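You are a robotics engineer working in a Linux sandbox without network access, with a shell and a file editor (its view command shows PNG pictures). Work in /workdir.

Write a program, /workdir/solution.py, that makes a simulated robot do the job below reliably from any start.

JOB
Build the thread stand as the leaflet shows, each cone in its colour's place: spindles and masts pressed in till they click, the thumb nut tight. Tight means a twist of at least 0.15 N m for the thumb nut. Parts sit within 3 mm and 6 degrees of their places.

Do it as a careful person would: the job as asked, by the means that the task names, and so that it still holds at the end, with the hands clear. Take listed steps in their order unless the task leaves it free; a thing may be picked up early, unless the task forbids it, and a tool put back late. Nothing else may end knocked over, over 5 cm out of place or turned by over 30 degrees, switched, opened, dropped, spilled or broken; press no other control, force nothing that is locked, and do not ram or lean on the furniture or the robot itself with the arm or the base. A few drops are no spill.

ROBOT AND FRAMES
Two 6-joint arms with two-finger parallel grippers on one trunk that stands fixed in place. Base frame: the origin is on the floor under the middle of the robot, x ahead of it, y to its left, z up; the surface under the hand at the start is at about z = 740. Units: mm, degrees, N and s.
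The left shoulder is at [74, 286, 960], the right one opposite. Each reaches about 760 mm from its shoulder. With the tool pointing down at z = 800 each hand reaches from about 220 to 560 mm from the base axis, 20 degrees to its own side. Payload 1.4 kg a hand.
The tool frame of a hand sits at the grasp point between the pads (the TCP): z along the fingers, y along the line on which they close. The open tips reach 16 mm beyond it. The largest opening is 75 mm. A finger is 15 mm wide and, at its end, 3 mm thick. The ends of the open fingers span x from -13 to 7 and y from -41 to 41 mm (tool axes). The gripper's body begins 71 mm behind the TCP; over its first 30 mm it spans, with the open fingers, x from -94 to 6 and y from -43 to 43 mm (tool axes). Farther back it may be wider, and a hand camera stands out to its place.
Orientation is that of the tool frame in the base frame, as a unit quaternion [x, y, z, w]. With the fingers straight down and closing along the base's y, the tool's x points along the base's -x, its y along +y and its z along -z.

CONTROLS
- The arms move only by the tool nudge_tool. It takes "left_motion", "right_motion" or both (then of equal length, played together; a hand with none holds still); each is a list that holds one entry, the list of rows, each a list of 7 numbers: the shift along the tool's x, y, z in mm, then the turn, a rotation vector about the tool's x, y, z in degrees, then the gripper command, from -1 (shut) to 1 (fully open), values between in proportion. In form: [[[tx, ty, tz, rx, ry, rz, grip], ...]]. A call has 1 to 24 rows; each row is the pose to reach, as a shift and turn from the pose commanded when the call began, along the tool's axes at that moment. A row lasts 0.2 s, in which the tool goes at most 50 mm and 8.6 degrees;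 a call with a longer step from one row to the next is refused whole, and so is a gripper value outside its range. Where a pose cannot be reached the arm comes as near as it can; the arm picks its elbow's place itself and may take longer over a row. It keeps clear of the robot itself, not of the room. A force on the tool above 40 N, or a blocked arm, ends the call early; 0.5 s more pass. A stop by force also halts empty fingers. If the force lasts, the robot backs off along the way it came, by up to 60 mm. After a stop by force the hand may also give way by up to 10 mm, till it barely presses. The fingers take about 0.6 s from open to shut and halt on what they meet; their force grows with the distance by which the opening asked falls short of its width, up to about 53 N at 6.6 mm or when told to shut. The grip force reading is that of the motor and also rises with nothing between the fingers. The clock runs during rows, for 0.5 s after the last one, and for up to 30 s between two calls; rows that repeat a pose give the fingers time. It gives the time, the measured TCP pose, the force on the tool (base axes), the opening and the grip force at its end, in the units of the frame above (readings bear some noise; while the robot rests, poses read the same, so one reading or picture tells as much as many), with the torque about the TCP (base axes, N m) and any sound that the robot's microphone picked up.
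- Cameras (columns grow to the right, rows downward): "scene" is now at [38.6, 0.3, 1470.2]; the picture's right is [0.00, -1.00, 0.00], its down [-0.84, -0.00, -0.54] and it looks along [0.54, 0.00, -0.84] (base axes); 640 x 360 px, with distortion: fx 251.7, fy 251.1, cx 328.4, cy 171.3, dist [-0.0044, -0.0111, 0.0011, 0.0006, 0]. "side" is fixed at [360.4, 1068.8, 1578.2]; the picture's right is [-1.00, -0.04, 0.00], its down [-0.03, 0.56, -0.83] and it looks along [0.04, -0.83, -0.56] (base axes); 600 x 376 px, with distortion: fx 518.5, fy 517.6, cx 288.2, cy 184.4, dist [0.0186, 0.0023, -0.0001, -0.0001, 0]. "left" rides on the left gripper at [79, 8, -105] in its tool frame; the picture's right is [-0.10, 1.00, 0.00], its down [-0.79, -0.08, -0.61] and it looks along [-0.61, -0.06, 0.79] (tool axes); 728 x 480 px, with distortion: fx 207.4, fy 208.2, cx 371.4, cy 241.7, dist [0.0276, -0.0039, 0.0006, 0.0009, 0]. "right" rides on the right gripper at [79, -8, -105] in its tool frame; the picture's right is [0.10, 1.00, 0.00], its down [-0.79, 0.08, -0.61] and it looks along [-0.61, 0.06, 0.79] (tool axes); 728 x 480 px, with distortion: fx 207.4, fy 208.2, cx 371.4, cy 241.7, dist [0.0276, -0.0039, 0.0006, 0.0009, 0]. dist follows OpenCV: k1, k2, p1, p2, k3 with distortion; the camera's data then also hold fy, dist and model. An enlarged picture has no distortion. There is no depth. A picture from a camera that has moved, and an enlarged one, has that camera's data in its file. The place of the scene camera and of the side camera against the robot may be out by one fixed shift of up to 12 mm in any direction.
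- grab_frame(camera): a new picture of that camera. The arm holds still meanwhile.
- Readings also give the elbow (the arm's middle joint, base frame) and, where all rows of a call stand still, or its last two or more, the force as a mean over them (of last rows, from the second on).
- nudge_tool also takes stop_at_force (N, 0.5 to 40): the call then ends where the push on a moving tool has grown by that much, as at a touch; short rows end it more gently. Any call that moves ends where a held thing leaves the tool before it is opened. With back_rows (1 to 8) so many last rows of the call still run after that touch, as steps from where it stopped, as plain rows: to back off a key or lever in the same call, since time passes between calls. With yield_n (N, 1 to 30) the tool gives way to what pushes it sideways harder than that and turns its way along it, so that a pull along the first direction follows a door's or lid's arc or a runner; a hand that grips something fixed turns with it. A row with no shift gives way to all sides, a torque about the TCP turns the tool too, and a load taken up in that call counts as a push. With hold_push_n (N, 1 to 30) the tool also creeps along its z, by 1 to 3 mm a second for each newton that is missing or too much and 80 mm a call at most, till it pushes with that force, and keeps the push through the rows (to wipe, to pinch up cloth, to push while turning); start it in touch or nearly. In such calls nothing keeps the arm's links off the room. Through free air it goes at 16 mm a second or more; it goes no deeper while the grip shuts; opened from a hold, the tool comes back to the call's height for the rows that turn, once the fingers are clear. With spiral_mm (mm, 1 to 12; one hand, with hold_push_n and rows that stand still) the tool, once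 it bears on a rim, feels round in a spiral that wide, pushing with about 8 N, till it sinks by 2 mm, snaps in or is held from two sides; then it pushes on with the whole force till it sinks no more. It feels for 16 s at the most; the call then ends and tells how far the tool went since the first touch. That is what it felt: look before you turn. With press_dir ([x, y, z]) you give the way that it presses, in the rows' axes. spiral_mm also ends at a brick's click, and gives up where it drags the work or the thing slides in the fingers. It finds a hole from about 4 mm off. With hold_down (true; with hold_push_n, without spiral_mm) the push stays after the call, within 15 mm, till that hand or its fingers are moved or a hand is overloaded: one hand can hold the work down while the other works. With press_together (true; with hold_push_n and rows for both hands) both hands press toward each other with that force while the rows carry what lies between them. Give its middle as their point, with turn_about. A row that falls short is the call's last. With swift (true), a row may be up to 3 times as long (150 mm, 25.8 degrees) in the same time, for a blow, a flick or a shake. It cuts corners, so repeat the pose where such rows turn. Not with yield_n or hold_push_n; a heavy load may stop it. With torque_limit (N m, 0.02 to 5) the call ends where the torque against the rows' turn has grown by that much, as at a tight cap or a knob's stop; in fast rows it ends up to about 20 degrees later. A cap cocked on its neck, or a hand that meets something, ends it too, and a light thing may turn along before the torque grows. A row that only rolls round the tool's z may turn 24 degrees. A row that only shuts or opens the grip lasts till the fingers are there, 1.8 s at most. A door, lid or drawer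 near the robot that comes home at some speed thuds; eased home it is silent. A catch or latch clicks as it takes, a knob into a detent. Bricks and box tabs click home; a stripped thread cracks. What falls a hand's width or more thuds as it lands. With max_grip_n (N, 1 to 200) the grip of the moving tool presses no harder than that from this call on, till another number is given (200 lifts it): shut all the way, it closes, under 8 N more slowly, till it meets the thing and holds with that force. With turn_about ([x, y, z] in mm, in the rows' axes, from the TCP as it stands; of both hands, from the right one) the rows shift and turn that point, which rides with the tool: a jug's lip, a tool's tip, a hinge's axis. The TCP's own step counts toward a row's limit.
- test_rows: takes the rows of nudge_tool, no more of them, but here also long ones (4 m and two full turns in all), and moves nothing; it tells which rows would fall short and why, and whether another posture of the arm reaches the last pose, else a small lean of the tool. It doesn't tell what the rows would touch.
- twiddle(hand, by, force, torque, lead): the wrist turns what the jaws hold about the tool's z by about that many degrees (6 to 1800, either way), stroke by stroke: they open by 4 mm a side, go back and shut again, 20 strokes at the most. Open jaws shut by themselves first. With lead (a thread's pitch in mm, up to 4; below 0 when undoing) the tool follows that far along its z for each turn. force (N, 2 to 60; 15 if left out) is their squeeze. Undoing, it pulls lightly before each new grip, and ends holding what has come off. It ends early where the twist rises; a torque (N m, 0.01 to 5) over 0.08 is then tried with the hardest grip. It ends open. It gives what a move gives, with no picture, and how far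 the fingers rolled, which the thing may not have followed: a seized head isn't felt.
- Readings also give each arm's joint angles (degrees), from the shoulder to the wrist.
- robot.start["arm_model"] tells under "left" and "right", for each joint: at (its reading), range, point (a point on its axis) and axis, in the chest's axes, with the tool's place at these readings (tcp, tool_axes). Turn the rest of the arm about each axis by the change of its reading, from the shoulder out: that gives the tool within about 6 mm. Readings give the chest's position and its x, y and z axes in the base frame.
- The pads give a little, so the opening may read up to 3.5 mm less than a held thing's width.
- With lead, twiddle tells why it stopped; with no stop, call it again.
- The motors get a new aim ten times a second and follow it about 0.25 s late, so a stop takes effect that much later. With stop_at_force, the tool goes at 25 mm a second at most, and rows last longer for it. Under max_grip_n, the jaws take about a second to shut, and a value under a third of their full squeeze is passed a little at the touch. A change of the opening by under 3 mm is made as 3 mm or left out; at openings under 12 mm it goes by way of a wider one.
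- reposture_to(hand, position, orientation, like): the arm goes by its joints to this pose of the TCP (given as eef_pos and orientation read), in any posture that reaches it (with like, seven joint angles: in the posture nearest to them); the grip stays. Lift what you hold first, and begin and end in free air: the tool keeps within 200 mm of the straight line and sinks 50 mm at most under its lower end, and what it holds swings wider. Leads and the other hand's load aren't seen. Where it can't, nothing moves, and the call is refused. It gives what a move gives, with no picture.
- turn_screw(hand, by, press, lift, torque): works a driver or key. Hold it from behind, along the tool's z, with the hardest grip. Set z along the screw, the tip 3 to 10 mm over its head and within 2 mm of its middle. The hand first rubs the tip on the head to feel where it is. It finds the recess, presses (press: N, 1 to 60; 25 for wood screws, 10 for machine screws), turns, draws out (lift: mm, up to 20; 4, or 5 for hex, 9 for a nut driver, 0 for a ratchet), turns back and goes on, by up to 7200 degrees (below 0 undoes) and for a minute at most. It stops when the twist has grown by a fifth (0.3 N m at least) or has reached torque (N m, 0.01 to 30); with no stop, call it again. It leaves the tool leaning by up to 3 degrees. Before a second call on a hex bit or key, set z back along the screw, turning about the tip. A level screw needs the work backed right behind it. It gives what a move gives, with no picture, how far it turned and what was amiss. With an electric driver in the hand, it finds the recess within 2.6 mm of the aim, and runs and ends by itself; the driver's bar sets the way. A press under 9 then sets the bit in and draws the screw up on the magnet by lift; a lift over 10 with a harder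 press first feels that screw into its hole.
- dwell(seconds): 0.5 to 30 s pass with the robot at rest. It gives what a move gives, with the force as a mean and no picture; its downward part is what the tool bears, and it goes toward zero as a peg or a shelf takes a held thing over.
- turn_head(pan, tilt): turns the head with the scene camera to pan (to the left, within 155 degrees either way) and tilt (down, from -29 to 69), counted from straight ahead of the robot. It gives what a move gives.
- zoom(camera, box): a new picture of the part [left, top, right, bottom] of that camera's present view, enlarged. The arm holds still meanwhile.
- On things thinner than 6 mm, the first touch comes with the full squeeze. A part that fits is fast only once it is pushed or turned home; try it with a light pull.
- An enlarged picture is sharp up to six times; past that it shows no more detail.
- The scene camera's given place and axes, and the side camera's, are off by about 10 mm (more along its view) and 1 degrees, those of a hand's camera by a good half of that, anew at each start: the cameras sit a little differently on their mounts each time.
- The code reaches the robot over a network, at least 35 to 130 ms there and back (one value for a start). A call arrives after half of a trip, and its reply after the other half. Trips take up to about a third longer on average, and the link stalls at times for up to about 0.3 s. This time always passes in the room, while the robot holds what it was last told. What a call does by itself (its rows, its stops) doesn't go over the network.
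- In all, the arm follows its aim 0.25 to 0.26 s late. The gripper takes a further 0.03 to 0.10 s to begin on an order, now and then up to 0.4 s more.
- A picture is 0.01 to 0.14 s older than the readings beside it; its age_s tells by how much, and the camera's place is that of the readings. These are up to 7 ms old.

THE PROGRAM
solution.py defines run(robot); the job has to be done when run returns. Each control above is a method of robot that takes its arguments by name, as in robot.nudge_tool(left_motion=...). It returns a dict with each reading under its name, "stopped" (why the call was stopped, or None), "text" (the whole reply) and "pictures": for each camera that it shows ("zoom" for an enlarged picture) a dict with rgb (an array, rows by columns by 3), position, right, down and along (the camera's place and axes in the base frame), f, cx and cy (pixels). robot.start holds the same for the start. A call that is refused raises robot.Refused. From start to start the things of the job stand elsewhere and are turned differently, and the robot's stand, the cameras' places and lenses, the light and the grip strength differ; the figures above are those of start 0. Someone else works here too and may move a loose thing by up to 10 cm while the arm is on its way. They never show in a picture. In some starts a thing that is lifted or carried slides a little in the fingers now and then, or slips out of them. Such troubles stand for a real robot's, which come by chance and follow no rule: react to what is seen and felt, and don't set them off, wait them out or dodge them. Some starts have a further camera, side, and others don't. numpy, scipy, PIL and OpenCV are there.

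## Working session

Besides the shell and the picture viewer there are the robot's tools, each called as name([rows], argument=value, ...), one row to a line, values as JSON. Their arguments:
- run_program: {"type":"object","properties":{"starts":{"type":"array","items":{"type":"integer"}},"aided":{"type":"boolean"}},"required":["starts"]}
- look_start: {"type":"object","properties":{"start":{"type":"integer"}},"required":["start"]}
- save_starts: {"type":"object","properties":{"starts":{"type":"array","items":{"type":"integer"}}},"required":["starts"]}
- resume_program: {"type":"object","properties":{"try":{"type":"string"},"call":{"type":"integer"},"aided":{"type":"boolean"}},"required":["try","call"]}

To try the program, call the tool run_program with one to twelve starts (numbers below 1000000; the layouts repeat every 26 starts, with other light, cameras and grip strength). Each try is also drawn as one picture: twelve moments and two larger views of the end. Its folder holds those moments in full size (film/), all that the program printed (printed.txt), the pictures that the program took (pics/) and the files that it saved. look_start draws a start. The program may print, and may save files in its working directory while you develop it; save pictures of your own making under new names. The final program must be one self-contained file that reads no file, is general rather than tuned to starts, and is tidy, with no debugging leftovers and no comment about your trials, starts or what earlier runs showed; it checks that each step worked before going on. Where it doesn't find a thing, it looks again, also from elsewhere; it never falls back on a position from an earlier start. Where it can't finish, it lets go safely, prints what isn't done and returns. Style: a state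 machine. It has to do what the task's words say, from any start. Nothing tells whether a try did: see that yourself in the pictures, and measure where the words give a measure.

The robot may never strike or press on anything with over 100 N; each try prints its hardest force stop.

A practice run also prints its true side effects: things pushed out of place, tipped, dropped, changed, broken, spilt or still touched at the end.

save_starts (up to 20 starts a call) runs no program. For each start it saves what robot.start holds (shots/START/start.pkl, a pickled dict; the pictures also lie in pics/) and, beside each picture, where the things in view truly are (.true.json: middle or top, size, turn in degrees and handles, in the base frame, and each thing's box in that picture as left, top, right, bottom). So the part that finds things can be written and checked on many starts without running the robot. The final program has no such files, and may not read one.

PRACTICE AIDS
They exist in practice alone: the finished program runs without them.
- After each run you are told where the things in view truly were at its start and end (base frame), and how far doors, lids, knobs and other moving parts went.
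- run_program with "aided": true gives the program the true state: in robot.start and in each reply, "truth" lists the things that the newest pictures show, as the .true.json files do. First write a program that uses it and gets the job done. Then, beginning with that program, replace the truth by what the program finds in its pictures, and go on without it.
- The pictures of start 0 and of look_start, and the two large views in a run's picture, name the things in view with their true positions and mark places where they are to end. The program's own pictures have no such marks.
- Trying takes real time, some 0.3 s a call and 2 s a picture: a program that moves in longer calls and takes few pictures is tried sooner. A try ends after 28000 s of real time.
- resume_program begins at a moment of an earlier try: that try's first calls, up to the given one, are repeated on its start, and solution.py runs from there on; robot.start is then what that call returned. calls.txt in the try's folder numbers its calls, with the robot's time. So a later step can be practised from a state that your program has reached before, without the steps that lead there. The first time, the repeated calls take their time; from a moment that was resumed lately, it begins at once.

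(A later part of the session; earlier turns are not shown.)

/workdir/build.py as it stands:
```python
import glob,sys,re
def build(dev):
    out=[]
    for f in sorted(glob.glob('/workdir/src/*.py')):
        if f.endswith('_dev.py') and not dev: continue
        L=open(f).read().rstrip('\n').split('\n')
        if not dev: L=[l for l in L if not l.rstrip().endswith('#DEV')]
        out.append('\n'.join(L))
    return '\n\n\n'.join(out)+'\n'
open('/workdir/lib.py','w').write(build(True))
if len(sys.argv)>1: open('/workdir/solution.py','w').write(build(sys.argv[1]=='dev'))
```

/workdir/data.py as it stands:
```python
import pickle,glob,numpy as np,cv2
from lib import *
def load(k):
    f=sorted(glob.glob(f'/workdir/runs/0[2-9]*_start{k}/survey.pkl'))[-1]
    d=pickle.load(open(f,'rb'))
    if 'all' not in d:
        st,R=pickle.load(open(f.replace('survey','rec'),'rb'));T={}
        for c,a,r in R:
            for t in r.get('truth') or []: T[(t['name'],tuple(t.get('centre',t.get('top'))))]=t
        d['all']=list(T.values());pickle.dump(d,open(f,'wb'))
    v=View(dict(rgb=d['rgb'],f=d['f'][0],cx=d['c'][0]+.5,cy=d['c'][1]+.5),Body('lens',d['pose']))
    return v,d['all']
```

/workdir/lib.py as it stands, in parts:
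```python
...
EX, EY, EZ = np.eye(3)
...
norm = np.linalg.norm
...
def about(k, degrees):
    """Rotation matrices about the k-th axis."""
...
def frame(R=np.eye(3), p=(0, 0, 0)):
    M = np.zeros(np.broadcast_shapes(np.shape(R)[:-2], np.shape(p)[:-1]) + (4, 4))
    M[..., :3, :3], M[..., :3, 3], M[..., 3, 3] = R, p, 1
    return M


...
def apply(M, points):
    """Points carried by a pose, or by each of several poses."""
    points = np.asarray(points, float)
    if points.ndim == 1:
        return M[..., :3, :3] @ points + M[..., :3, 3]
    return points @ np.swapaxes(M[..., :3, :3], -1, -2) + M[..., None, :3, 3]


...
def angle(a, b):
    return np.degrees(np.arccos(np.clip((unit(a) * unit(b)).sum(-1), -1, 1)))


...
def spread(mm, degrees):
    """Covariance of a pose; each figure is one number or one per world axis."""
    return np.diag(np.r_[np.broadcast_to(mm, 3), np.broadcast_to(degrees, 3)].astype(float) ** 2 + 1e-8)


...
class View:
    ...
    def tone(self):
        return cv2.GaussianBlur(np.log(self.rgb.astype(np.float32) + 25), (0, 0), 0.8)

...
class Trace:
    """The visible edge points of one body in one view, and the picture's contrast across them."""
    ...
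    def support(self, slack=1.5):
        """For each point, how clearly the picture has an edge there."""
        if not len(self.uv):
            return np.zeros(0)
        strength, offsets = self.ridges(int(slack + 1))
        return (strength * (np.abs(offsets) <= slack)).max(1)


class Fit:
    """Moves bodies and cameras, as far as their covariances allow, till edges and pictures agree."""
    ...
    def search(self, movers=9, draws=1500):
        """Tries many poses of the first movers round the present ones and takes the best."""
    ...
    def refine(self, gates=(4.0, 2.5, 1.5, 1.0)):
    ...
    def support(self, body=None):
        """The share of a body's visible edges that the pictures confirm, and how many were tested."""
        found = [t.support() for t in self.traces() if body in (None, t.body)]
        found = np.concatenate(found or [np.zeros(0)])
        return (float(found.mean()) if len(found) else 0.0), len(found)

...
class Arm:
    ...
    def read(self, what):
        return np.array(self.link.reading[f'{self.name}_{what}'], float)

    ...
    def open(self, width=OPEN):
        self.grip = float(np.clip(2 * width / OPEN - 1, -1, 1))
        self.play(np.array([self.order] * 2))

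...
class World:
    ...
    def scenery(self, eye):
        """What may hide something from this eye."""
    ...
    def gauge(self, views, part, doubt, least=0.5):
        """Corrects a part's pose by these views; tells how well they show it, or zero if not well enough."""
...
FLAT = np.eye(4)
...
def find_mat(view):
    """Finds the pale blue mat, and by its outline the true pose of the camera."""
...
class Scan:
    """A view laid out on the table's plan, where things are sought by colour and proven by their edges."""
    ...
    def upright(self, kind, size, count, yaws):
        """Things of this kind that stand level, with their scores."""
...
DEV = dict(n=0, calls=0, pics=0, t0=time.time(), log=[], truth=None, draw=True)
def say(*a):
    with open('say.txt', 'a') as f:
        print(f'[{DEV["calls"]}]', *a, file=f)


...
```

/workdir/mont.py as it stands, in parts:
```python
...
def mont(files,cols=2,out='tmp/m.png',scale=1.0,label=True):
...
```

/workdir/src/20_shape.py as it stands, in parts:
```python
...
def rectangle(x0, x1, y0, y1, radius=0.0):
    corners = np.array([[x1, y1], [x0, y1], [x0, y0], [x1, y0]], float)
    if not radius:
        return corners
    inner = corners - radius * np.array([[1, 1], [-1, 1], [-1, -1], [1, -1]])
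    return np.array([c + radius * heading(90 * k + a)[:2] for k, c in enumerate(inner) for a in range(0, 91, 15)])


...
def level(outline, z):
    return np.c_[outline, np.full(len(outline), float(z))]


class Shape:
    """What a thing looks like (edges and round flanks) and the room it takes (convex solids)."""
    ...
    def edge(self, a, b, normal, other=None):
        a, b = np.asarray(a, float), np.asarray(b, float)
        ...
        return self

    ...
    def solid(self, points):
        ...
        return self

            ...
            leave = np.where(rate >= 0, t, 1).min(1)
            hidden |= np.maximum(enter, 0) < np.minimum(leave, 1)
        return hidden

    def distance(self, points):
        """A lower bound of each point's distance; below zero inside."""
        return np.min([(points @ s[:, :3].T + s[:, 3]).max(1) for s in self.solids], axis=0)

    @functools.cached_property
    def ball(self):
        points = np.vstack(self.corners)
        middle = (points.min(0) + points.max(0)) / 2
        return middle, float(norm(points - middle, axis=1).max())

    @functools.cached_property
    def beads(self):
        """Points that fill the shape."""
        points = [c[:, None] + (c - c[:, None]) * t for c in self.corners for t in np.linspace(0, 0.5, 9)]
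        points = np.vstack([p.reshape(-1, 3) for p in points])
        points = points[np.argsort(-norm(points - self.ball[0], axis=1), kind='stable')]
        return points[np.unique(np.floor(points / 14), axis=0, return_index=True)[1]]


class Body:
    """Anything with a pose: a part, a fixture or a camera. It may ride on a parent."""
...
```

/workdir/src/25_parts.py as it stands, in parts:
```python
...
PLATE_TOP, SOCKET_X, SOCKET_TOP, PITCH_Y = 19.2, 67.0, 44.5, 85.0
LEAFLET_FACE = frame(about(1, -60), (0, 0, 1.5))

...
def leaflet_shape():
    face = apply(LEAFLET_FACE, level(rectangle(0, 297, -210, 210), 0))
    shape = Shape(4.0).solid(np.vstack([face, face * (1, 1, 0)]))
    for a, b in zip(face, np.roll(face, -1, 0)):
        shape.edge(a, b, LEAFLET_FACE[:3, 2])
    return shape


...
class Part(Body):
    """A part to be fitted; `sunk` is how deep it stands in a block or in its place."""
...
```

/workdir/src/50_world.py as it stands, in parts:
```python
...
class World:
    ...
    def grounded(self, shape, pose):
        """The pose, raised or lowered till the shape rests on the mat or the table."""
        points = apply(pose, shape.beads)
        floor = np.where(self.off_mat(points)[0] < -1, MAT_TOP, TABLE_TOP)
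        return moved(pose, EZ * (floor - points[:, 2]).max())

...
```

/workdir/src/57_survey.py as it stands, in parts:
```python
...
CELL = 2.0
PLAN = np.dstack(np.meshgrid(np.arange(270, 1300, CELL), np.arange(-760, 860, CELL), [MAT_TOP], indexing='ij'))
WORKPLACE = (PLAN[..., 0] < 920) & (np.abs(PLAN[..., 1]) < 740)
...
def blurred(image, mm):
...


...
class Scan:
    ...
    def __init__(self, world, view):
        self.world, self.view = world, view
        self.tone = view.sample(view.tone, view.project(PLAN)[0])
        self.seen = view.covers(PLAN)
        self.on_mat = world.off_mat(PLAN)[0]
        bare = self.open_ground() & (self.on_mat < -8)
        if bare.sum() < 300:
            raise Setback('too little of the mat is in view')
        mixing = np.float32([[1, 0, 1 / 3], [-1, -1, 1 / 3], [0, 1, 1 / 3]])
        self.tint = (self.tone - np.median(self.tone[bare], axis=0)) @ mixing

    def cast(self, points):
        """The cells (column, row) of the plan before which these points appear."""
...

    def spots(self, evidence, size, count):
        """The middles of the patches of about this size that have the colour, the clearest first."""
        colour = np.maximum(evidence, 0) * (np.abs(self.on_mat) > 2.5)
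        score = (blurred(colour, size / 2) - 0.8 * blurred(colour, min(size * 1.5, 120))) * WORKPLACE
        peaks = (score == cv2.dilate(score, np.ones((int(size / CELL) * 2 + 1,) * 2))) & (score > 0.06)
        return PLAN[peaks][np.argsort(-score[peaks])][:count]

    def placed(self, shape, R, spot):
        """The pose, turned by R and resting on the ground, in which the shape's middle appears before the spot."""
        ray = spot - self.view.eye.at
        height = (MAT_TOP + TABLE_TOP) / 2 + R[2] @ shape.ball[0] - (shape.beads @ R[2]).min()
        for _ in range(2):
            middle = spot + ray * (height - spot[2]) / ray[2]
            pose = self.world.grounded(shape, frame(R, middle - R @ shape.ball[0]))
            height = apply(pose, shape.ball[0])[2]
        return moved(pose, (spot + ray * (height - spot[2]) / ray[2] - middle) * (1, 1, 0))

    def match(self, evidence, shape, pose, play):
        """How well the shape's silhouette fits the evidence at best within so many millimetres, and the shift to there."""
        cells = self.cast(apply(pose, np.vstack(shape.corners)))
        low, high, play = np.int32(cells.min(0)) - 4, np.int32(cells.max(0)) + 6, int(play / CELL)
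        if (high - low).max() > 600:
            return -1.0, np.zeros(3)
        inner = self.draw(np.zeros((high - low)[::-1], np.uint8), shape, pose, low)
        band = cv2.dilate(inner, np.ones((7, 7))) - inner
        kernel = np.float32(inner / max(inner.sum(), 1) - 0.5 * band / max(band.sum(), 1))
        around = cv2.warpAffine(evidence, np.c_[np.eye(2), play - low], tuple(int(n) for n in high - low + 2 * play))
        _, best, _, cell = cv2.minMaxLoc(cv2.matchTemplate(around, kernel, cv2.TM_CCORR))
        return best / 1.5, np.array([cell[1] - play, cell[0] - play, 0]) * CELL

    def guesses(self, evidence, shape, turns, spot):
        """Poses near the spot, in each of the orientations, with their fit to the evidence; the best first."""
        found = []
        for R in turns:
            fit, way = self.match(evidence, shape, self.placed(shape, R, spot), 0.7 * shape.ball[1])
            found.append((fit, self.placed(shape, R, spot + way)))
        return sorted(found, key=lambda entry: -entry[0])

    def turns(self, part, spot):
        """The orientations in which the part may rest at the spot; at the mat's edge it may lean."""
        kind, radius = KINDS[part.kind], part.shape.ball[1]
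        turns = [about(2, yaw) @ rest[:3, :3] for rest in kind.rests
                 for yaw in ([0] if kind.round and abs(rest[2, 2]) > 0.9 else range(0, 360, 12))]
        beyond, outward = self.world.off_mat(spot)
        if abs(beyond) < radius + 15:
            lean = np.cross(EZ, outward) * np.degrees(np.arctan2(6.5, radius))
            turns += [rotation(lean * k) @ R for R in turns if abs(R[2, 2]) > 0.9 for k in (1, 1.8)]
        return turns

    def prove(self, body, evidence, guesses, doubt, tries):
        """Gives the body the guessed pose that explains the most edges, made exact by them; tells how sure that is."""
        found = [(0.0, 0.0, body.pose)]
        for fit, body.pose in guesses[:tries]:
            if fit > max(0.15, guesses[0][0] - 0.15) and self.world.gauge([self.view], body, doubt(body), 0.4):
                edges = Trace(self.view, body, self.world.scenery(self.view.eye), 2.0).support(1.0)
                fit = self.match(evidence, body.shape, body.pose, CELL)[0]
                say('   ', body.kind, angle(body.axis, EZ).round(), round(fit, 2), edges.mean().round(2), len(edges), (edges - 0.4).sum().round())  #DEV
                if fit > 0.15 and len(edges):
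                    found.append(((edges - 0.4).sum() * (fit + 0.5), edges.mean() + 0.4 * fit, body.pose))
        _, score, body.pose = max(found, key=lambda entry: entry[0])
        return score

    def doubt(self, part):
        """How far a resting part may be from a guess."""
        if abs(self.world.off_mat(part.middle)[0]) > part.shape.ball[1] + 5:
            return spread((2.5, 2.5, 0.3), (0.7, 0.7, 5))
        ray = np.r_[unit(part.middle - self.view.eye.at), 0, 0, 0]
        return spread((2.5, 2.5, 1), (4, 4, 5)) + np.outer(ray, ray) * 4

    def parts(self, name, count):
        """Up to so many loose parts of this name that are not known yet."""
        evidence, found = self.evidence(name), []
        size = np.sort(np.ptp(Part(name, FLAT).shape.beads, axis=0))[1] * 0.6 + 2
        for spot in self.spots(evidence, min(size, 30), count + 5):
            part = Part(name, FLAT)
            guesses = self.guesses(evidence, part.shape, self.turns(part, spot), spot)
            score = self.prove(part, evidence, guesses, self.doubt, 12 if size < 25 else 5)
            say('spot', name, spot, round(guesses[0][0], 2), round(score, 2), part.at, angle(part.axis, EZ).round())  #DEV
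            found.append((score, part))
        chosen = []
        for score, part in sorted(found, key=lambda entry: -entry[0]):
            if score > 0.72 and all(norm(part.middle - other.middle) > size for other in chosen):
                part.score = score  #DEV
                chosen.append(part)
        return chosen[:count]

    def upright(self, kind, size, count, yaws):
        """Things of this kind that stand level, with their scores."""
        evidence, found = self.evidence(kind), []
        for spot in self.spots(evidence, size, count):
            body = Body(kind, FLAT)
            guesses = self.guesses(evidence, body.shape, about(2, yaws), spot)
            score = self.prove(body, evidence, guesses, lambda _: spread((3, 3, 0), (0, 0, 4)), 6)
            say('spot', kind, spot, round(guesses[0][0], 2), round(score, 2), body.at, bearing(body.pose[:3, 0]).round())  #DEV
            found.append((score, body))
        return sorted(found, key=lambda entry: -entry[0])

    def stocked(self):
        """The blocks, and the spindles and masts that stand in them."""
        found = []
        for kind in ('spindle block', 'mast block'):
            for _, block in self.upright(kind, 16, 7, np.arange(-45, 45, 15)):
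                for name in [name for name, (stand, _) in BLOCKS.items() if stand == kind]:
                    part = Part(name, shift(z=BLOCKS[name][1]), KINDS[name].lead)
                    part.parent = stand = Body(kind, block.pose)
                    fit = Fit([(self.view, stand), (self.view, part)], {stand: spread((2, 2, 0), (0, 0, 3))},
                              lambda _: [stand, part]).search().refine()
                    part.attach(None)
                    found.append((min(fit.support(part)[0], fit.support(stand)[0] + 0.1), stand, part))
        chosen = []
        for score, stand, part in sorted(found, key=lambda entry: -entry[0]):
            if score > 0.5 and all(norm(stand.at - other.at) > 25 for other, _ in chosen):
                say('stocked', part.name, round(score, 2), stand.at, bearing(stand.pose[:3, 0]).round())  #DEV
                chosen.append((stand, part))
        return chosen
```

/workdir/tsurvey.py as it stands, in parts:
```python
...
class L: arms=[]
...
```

```bash
cd /workdir && python3 tsurvey.py 28 36 >/dev/null; grep -v fit say.txt | grep -i "nut\|collar\|stock\|block\|leaflet" | cut -c1-90 | awk 'NR<150' | paste - - | cut -c1-200; python3 - <<'E'
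import cv2,numpy as np
a=cv2.imread('/workdir/tmp/s28.png')[400:900,1300:2100];b=cv2.imread('/workdir/tmp/s36.png')[400:900,1300:2100]
cv2.imwrite('/workdir/tmp/m.png',np.hstack([a,b]))
E
```

```text
[0]     leaflet 0.0 0.51 0.4 347 -1.0	[0] spot leaflet [858. 198. 749.] 0.56 0.0 [0. 0. 0.] 0.0
[0]     leaflet 0.0 0.41 0.5 237 24.0	[0]     leaflet 0.0 0.52 0.4 353 -0.0
[0] spot leaflet [918. -38. 749.] 0.56 0.67 [757.41  60.11 740.  ] 0.0	[0]     spindle block 0.0 0.49 0.35 129 -6.0
[0] spot spindle block [ 494. -154.  749.] 0.45 0.0 [0. 0. 0.] 0.0	[0]     spindle block 0.0 0.4 0.39 125 -2.0
[0]     spindle block 0.0 0.31 0.54 128 18.0	[0]     spindle block 0.0 0.33 0.41 127 1.0
[0]     spindle block 0.0 0.36 0.36 128 -5.0	[0] spot spindle block [636. 656. 749.] 0.41 0.67 [630.69 647.28 740.  ] 3.0
[0]     spindle block 0.0 0.28 0.36 126 -5.0	[0]     spindle block 0.0 0.27 0.32 125 -11.0
[0] spot spindle block [656. 658. 749.] 0.32 0.0 [0. 0. 0.] 0.0	[0]     spindle block 0.0 0.34 0.33 136 -9.0
[0]     spindle block 0.0 0.33 0.39 136 -1.0	[0]     spindle block 0.0 0.32 0.39 137 -1.0
[0]     spindle block 0.0 0.34 0.48 137 11.0	[0] spot spindle block [538. 622. 749.] 0.36 0.61 [535.09 616.3  740.  ] -4.0
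[0] spot spindle block [ 496. -230.  749.] 0.54 0.0 [0. 0. 0.] 0.0	[0]     spindle block 0.0 0.48 0.3 112 -12.0
[0]     spindle block 0.0 0.46 0.41 113 1.0	[0]     spindle block 0.0 0.41 0.37 112 -3.0
[0]     spindle block 0.0 0.41 0.31 114 -10.0	[0] spot spindle block [770. 526. 749.] 0.5 0.59 [762.63 518.54 740.  ] -43.0
[0]     spindle block 0.0 0.59 0.55 139 21.0	[0]     spindle block 0.0 0.59 0.58 139 25.0
[0]     spindle block 0.0 0.63 0.74 139 47.0	[0] spot spindle block [ 422. -256.  749.] 0.59 0.99 [ 422.7 -253.4  749. ] 1.0
[0]     mast block 0.0 0.39 0.56 155 25.0	[0]     mast block 0.0 0.38 0.42 155 4.0
[0]     mast block 0.0 0.4 0.37 155 -5.0	[0] spot mast block [ 494. -154.  749.] 0.41 0.72 [ 496.43 -152.32  749.  ] 1.0
[0]     mast block 0.0 0.29 0.3 124 -13.0	[0]     mast block 0.0 0.22 0.39 154 -2.0
[0] spot mast block [636. 656. 749.] 0.29 0.0 [0. 0. 0.] 0.0	[0]     mast block 0.0 0.3 0.3 123 -12.0
[0]     mast block 0.0 0.22 0.39 154 -2.0	[0] spot mast block [656. 658. 749.] 0.31 0.0 [0. 0. 0.] 0.0
[0]     mast block 0.0 0.25 0.32 162 -13.0	[0]     mast block 0.0 0.25 0.34 132 -8.0
[0]     mast block 0.0 0.21 0.4 165 0.0	[0]     mast block 0.0 0.2 0.34 165 -11.0
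[0] spot mast block [538. 622. 749.] 0.26 0.49 [532.85 606.64 740.  ] 0.0	[0]     mast block 0.0 0.52 0.55 157 24.0
[0]     mast block 0.0 0.48 0.33 157 -12.0	[0] spot mast block [ 496. -230.  749.] 0.53 0.76 [ 497.56 -227.65  749.  ] 1.0
[0] spot mast block [770. 526. 749.] 0.31 0.0 [0. 0. 0.] 0.0	[0] spot mast block [ 422. -256.  749.] 0.37 0.0 [0. 0. 0.] 0.0
[0] stocked spindle 0.86 [ 422.91 -253.19  749.  ] 1.0	[0] stocked black mast 0.79 [ 496.67 -152.15  749.  ] -1.0
[0] stocked silver mast 0.74 [ 497.88 -227.64  749.  ] 1.0	[0]     collar 90.0 0.67 0.47 95 6.0
[0]     collar 90.0 0.68 0.43 95 3.0	[0]     collar 90.0 0.66 0.33 95 -6.0
[0]     collar 90.0 0.66 0.39 96 -1.0	[0]     collar 90.0 0.65 0.29 93 -10.0
[0]     collar 90.0 0.65 0.42 96 2.0	[0]     collar 90.0 0.64 0.36 96 -4.0
[0]     collar 0.0 0.65 0.7 104 32.0	[0]     collar 90.0 0.64 0.3 97 -10.0
[0] spot collar [ 430. -322.  749.] 0.67 0.97 [ 427.85 -321.63  748.7 ] 0.0	[0] spot collar [ 642. -270.  749.] 0.31 0.0 [0. 0. 0.] 0.0
[0] spot collar [ 670. -310.  749.] 0.27 0.0 [0. 0. 0.] 0.0	[0]     collar 90.0 0.48 0.73 47 16.0
[0]     collar 90.0 0.47 0.73 47 15.0	[0]     collar 90.0 0.42 0.52 47 6.0
[0]     collar 90.0 0.41 0.55 47 7.0	[0]     collar 90.0 0.4 0.41 47 0.0
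[0]     collar 90.0 0.41 0.35 47 -3.0	[0] spot collar [ 466. -160.  749.] 0.42 0.92 [ 459.52 -160.21  760.01] 90.0
[0]     collar 90.0 0.44 0.68 47 13.0	[0]     collar 90.0 0.44 0.69 47 14.0
[0]     collar 90.0 0.39 0.71 47 14.0	[0]     collar 90.0 0.4 0.74 47 16.0
[0] spot collar [ 474. -226.  749.] 0.4 0.9 [ 464.16 -213.88  760.01] 90.0	[0] spot collar [476. 434. 749.] 0.14 0.0 [0. 0. 0.] 0.0
[0]     nut 90.0 0.63 0.27 113 -15.0	[0]     nut 90.0 0.59 0.32 117 -10.0
[0]     nut 90.0 0.61 0.4 114 -0.0	[0]     nut 90.0 0.6 0.29 132 -14.0
[0]     nut 90.0 0.6 0.31 130 -12.0	[0] spot nut [ 444. -440.  749.] 0.63 0.0 [0. 0. 0.] 0.0
[0] spot nut [ 526. -714.  749.] 0.44 0.0 [0. 0. 0.] 0.0	[0]     nut 90.0 0.24 0.4 44 -0.0
[0]     nut 90.0 0.24 0.56 43 7.0	[0]     nut 90.0 0.18 0.36 56 -2.0
[0]     nut 90.0 0.19 0.41 42 1.0	[0]     nut 90.0 0.19 0.43 56 2.0
[0]     nut 90.0 0.17 0.37 51 -2.0	[0]     nut 90.0 0.16 0.48 50 4.0
[0]     nut 90.0 0.16 0.39 38 -0.0	[0] spot nut [832. 294. 749.] 0.24 0.65 [830.69 281.61 752.31] 90.0
[0]     nut 90.0 0.22 0.36 42 -1.0	[0]     nut 90.0 0.21 0.4 44 0.0
[0]     nut 90.0 0.16 0.28 48 -6.0	[0]     nut 90.0 0.16 0.45 49 3.0
[0] spot nut [896. 310. 749.] 0.22 0.52 [900.34 312.22 752.31] 90.0	[0] spot nut [ 470. -738.  749.] 0.31 0.0 [0. 0. 0.] 0.0
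[0] spot nut [ 388. -698.  749.] -0.05 0.0 [0. 0. 0.] 0.0	[0]     leaflet 0.0 0.41 0.39 238 -3.0
[0] spot leaflet [902.  96. 749.] 0.43 0.0 [0. 0. 0.] 0.0	[0] spot leaflet [918. 634. 749.] 0.06 0.0 [0. 0. 0.] 0.0
[0]     spindle block 0.0 0.5 0.35 130 -7.0	[0] spot spindle block [ 518. -328.  749.] 0.51 0.0 [0. 0. 0.] 0.0
[0] spot spindle block [ 516. -252.  749.] 0.44 0.0 [0. 0. 0.] 0.0	[0]     spindle block 0.0 0.42 0.3 129 -13.0
[0]     spindle block 0.0 0.36 0.4 131 0.0	[0]     spindle block 0.0 0.38 0.43 130 4.0
[0]     spindle block 0.0 0.38 0.4 131 -1.0	[0] spot spindle block [582. 526. 749.] 0.41 0.58 [577.18 517.32 740.  ] 13.0
[0]     spindle block 0.0 0.34 0.39 121 -1.0	[0]     spindle block 0.0 0.35 0.3 121 -12.0
[0]     spindle block 0.0 0.33 0.34 120 -8.0	[0] spot spindle block [696. 558. 749.] 0.36 0.0 [0. 0. 0.] 0.0
[0] spot spindle block [350. 718. 749.] 0.51 0.0 [0. 0. 0.] 0.0	[0]     spindle block 0.0 0.2 0.37 112 -4.0
[0]     spindle block 0.0 0.18 0.28 113 -13.0	[0]     spindle block 0.0 0.07 0.34 113 -7.0
[0] spot spindle block [758. 330. 749.] 0.24 0.0 [0. 0. 0.] 0.0	[0]     spindle block 0.0 0.28 0.38 102 -2.0
[0]     spindle block 0.0 0.26 0.33 124 -9.0	[0]     spindle block 0.0 0.23 0.32 125 -10.0
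[0] spot spindle block [626. 470. 749.] 0.27 0.0 [0. 0. 0.] 0.0	[0]     mast block 0.0 0.38 0.63 156 36.0
[0]     mast block 0.0 0.43 0.47 156 10.0	[0]     mast block 0.0 0.41 0.48 156 12.0
[0] spot mast block [ 518. -328.  749.] 0.44 0.78 [ 517.05 -322.89  749.  ] -0.0	[0]     mast block 0.0 0.31 0.56 153 24.0
[0]     mast block 0.0 0.29 0.63 153 36.0	[0]     mast block 0.0 0.3 0.48 153 13.0
[0] spot mast block [ 516. -252.  749.] 0.32 0.75 [ 518.33 -247.86  749.  ] -0.0	[0]     mast block 0.0 0.26 0.33 127 -9.0
[0]     mast block 0.0 0.25 0.41 158 2.0	[0] spot mast block [582. 526. 749.] 0.29 0.51 [580.12 516.49 740.  ] -4.0
[0]     mast block 0.0 0.25 0.29 119 -13.0	[0]     mast block 0.0 0.23 0.33 147 -11.0
[0]     mast block 0.0 0.2 0.45 148 7.0	[0]     mast block 0.0 0.18 0.28 148 -18.0
[0] spot mast block [696. 558. 749.] 0.29 0.53 [682.04 549.08 740.  ] 2.0	[0] spot mast block [350. 718. 749.] 0.42 0.0 [0. 0. 0.] 0.0
[0] spot mast block [758. 330. 749.] 0.08 0.0 [0. 0. 0.] 0.0	[0] spot mast block [626. 470. 749.] 0.11 0.0 [0. 0. 0.] 0.0
[0] stocked black mast 0.89 [ 518.4  -247.97  749.  ] -0.0	[0] stocked silver mast 0.83 [ 517.09 -322.87  749.  ] -0.0
[0] spot collar [638.  94. 749.] 0.56 0.0 [0. 0. 0.] 0.0	[0]     collar 90.0 0.49 0.36 95 -4.0
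[0]     collar 90.0 0.5 0.39 95 -1.0	
```

View /workdir/tmp/m.png

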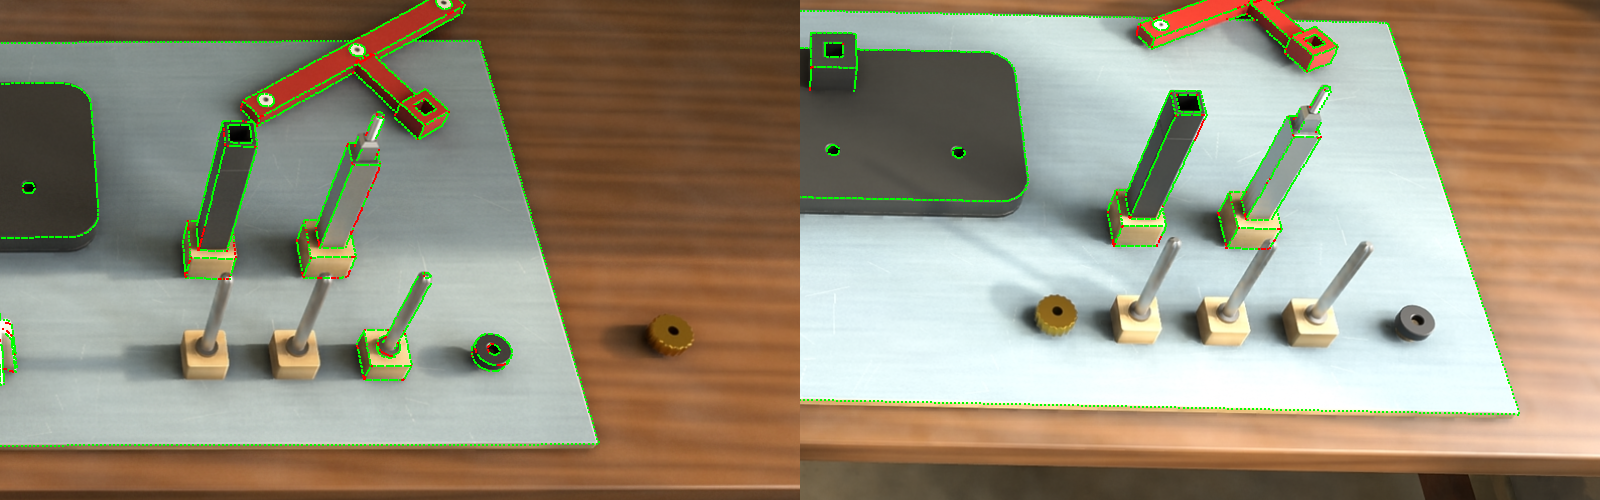

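```bash
cd /workdir && cat > t15.py <<'E'
from tsurvey import *
from scipy.optimize import minimize
D=[]
for k in (26,27,30,31,32,34,35,37):
    v,T=load(k);w=World(L());w.mat=find_mat(v);sc=Scan(w,v)
    s,lf=sc.upright('leaflet',120,2,np.arange(-40,41,4))[0];D.append((v,lf.pose))
def mk(wd,ln,sl,z):
    F=frame(about(1,-sl),(0,0,z));face=apply(F,level(rectangle(0,ln,-wd/2,wd/2),0))
    sh=Shape(4.).solid(np.vstack([face,face*(1,1,0)]))
    for a,b in zip(face,np.roll(face,-1,0)): sh.edge(a,b,F[:3,2])
    return sh
def sc_(x):
    sh=mk(*x);r=[]
    for v,p in D:
        b=Body('x',p,shape=sh);f=Fit([(v,b)],{b:spread((3,3,0),(0,0,2))}).search(draws=400).refine();r.append(Trace(v,b,[]).support(1.0).mean())
    return np.mean(r)
for x in [(420,297,60,1.5),(420,297,62,1.5),(420,297,65,1.5),(420,297,58,1.5),(418,297,60,1.5),(422,297,60,1.5),(424,300,60,1.5),(424,300,62,1.5),(416,300,65,1.5),(420,305,62,3),(420,305,65,3)]: print(x,sc_(x).round(2))
E
python3 t15.py
```

```text
(420, 297, 60, 1.5) 0.66
(420, 297, 62, 1.5) 0.71
(420, 297, 65, 1.5) 0.59
(420, 297, 58, 1.5) 0.66
(418, 297, 60, 1.5) 0.64
(422, 297, 60, 1.5) 0.84
(424, 300, 60, 1.5) 0.62
(424, 300, 62, 1.5) 0.6
(416, 300, 65, 1.5) 0.55
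(420, 305, 62, 3) 0.74
(420, 305, 65, 3) 0.61
```

```bash
cd /workdir && cat >> t15.py <<'E'
print()
for x in [(422,297,59,1.5),(422,297,61,1.5),(422,297,62,1.5),(423,297,60,1.5),(421,297,61,1.5),(422,300,61,1.5),(422,300,62,1.5),(422,303,62,1.5),(422,294,60,1.5),(422,300,60,0),(422,300,60,3)]: print(x,sc_(x).round(2))
E
python3 t15.py | tail -11
python3 - <<'E'
p='/workdir/src/57_survey.py'
s=open(p).read()
old=s[s.index("    def spots("):s.index("    def placed(")]
new='''    def spots(self, evidence, size, count):
        """The middles of sharply outlined patches of about this size that have the colour, the clearest first."""
        colour = np.maximum(evidence, 0) * (np.abs(self.on_mat) > 2.5)
        score = (blurred(colour, size / 2) - 0.8 * blurred(colour, min(size * 1.5, 120))) * WORKPLACE
        score *= np.minimum(blurred(self.sharp * (evidence != 0), size / 2) * size / 3, 1)
        peaks = (score == cv2.dilate(score, np.ones((int(size / CELL) * 2 + 1,) * 2))) & (score > 0.04)
        return PLAN[peaks][np.argsort(-score[peaks])][:count]

'''
s=s.replace(old,new)
s=s.replace("""        self.tint = (self.tone - np.median(self.tone[bare], axis=0)) @ mixing
""","""        self.tint = (self.tone - np.median(self.tone[bare], axis=0)) @ mixing
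        self.sharp = (norm(np.dstack(np.gradient(self.tone, axis=(0, 1))), axis=2) > 0.13) & (np.abs(self.on_mat) > 4)
""")
old=s[s.index("    def guesses("):s.index("    def turns(")]
new='''    def guesses(self, evidence, shape, turns, spot):
        """Poses near the spot, one for each of the orientations, with their fit to the evidence."""
        found = []
        for R in turns:
            fit, way = self.match(evidence, shape, self.placed(shape, R, spot), 0.7 * shape.ball[1])
            found.append((fit, self.placed(shape, R, spot + way)))
        return found

'''
s=s.replace(old,new)
old=s[s.index("    def prove("):s.index("    def doubt(")]
new='''    def prove(self, body, evidence, guesses, doubt, tries):
        """Gives the body the guessed pose that explains the most edges, made exact by them; tells how sure that is."""
        guesses = sorted(guesses, key=lambda guess: -guess[0] - 0.08 * (guess[1][2, 2] > 0.5))
        found = [(0.0, 0.0, body.pose)]
        for fit, body.pose in guesses[:tries]:
            if fit > max(0.2, guesses[0][0] - 0.15) and self.world.gauge([self.view], body, doubt(body), 0.35):
                edges = Trace(self.view, body, self.world.scenery(self.view.eye), 2.0).support(1.2)
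                fit = self.match(evidence, body.shape, body.pose, CELL)[0]
                say('   ', body.kind, angle(body.axis, EZ).round(), round(fit, 2), edges.mean().round(2), len(edges), (edges - 0.35).sum().round())  #DEV
                if fit > 0.2 and len(edges) > 40:
                    found.append(((edges - 0.35).sum() * (fit + 0.5), edges.mean() + 0.4 * fit, body.pose))
        _, score, body.pose = max(found, key=lambda entry: entry[0])
        return score

'''
s=s.replace(old,new)
old=s[s.index("    def parts("):s.index("    def upright(")]
new='''    def parts(self, name, count):
        """Up to so many loose parts of this name that are not known yet, the surest first."""
        evidence, found = self.evidence(name), []
        size = np.sort(np.ptp(Part(name, FLAT).shape.beads, axis=0))[1] * 0.6 + 2
        for spot in self.spots(evidence, min(size, 30), count + 7):
            if sum(score > 0.95 for score, _ in found) >= count:
                break
            part = Part(name, FLAT)
            guesses = self.guesses(evidence, part.shape, self.turns(part, spot), spot)
            score = self.prove(part, evidence, guesses, self.doubt, 26 if size < 25 else 6)
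            say('spot', name, spot, round(max(g[0] for g in guesses), 2), round(score, 2), part.at, angle(part.axis, EZ).round())  #DEV
            part.score = score  #DEV
            twins = [entry for entry in found if norm(part.middle - entry[1].middle) < size]
            if score > max([0.65] + [twin[0] for twin in twins]):
                found = [entry for entry in found if entry not in twins] + [(score, part)]
        return [part for _, part in sorted(found, key=lambda entry: -entry[0])[:count]]

'''
s=s.replace(old,new)
s=s.replace("spot, round(guesses[0][0], 2), round(score, 2), body.at","spot, round(max(g[0] for g in guesses), 2), round(score, 2), body.at")
s=s.replace("range(0, 360, 12))]","range(0, 360, 12 if radius > 20 else 20))]")
s=s.replace("self.upright(kind, 16, 7, np","self.upright(kind, 16, 9, np")
open(p,'w').write(s)
E
sed -i 's/rectangle(0, 297, -210, 210)/rectangle(0, 297, -211, 211)/' src/25_parts.py
python3 build.py; python3 tsurvey.py 26 27 28 29 30 31 32 33 34 35 36 37
```

```text
(422, 297, 59, 1.5) 0.68
(422, 297, 61, 1.5) 0.77
(422, 297, 62, 1.5) 0.67
(423, 297, 60, 1.5) 0.84
(421, 297, 61, 1.5) 0.8
(422, 300, 61, 1.5) 0.76
(422, 300, 62, 1.5) 0.66
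(422, 303, 62, 1.5) 0.74
(422, 294, 60, 1.5) 0.79
(422, 300, 60, 0) 0.68
(422, 300, 60, 3) 0.87
26 base 1.20 leaf 1.01 stock 5 na1.08 pi1.06 ye1.13 ho1.13 ho1.12 ho1.10 di1.13[[-2. -1.  6.] t4] di1.13 di1.12 gu1.20 co1.09[[ 3. -6. -8.] t0] nut 1.13 [ 385. -202.  743.] t0 5.2s
27 base 1.25 leaf 1.17 stock 5 na1.10 pi1.18 ye1.08 ho1.14 ho1.08 ho1.04 di1.11 di1.09 di1.09 gu1.16 co1.08[[ 6. -5. -8.] t0] nut 0.92 [ 551. -382.  761.] t90 5.5s
28 base 1.22 leaf 0.69 stock 4 na1.07 pi0.97 ye1.07 ho1.12 ho1.02 ho0.94 di1.05 di1.03 di0.98 gu1.18 co1.01[[ 5. -4. -8.] t0] nut 0.83 [ 456. -442.  734.] t0 7.0s
29 base 1.21 leaf 0.94 stock 5 na1.06 pi1.09[[3. 1. 2.] t2] ye1.05 ho1.17 ho0.87 ho0.84 di1.14 di1.09[[ 4.  1. -1.] t-0] di1.01[[-1.  1.  5.] t3] gu1.03 co0.96[[ 3. -5. -8.] t0] nut 1.09 [ 351. -209.  743.] t0 8.7s
30 base 1.26 leaf 1.19 stock 3 na1.07 pi1.05 ye0.91 ho1.14 ho1.05 ho1.04 di1.12 di1.11[[-1. -1.  4.] t3] di1.05 gu1.19 co1.10[[ 5. -5. -8.] t0] nut 1.09 [ 356. -535.  734.] t0 3.9s
31 base 1.24 leaf 1.15 stock 5 na1.07 pi1.17 ye1.06 ho1.20 ho1.11 ho1.04 di1.17 di1.13 di1.07 gu1.16 co1.03[[ 5. -6. -8.] t0] nut 1.14 [ 321. -434.  743.] t43 4.4s
32 base 1.22 leaf 1.08 stock 4 na1.00 pi1.11 ye1.07 ho1.18 ho1.13 ho1.12 di1.12 di1.07 di1.07 gu1.12 co1.13[[ 4. -6. -8.] t0] nut 0.98 [ 312. -121.  752.] t91 4.0s
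33 base 1.28 leaf 0.64 stock 5 na0.82[[-5. -2.  4.] t4] pi0.98 ye0.93 ho0.97 ho0.97 ho0.79 di1.19 di1.02 di1.01 gu1.19 co0.99[[ 6. -5. -8.] t0] nut 1.23 [ 398. -271.  743.] t0 5.6s
34 base 1.27 leaf 1.12 stock 5 na1.15 pi1.18 ye1.13 ho1.14 ho1.05 ho1.03 di1.18 di1.16 di1.12 gu1.17 co1.02[[ 3. -5. -8.] t0] nut 1.10 [ 368. -210.  743.] t0 6.1s
35 base 1.22 leaf 1.05 stock 5 na1.11 pi1.14[[-1.  0.  4.] t1] ye0.88 ho1.14 ho1.07 ho1.06 di1.21 di1.18 di1.18 gu1.16 co1.12[[ 3. -6. -8.] t0] nut 1.18 [ 335. -361.  742.] t2 4.3s
36 base 1.26 leaf 0.60 stock 3 na1.12 pi0.95 ye0.87 ho1.07 ho0.94 ho0.81 di1.07[[-2. -1.  5.] t3] di1.03 di1.02 gu1.17 co0.98[[ 4. -5. -8.] t0] nut 1.23 [ 439. -193.  743.] t0 7.9s
37 base 1.21 leaf 1.14 stock 5 na1.00 pi1.10[[4. 1. 1.] t2] ye1.05[[4. 1. 1.] t2] ho1.13 ho1.10 ho1.05 di1.13 di1.09 di1.03 gu1.13 co1.11[[ 3. -5. -8.] t0] nut 1.15 [ 386. -122.  742.] t1 4.4s
```

```bash
cd /workdir && python3 - <<'E'
p='/workdir/src/20_shape.py'
s=open(p).read()
s=s.replace("""    @functools.cached_property
    def ball(self):
        points = np.vstack(self.corners)
        middle = (points.min(0) + points.max(0)) / 2
        return middle, float(norm(points - middle, axis=1).max())
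""","""    @functools.cached_property
    def tips(self):
        return np.vstack(self.corners)

    @functools.cached_property
    def ball(self):
        middle = (self.tips.min(0) + self.tips.max(0)) / 2
        return middle, float(norm(self.tips - middle, axis=1).max())
""")
open(p,'w').write(s)
p='/workdir/src/50_world.py'
s=open(p).read()
s=s.replace("points = apply(pose, shape.beads)\n        floor","points = apply(pose, np.vstack([shape.tips, shape.beads]))\n        floor")
open(p,'w').write(s)
p='/workdir/src/57_survey.py'
s=open(p).read()
s=s.replace("(shape.beads @ R[2]).min()","(shape.tips @ R[2]).min()").replace("apply(pose, np.vstack(shape.corners))","apply(pose, shape.tips)").replace("Part(name, FLAT).shape.beads","Part(name, FLAT).shape.tips")
open(p,'w').write(s)
E
sed -i 's/(0, 0, 1.5))/(0, 0, 3))/; s/rectangle(0, 297, -211, 211)/rectangle(0, 300, -211, 211)/' src/25_parts.py
python3 build.py; cat > t14.py <<'E'
from tsurvey import *
ims=[]
for a in sys.argv[1:]:
    k,n=a.split(':')
    v,T=load(int(k));w=World(L());w.mat=find_mat(v);sc=Scan(w,v)
    e=sc.evidence(n.replace('_',' '));im=np.uint8((e[:330][::-1,::-1]+1)*127).copy()
    im=np.dstack([np.uint8(sc.sharp[:330][::-1,::-1])*255,im,im]);cv2.putText(im,a,(5,20),0,.7,(0,0,255),1);ims.append(im)
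from mont import mont
mont(ims,2)
E
python3 t14.py 28:mast_block 30:mast_block 36:mast_block 36:holder
```

```text
(no output)
```

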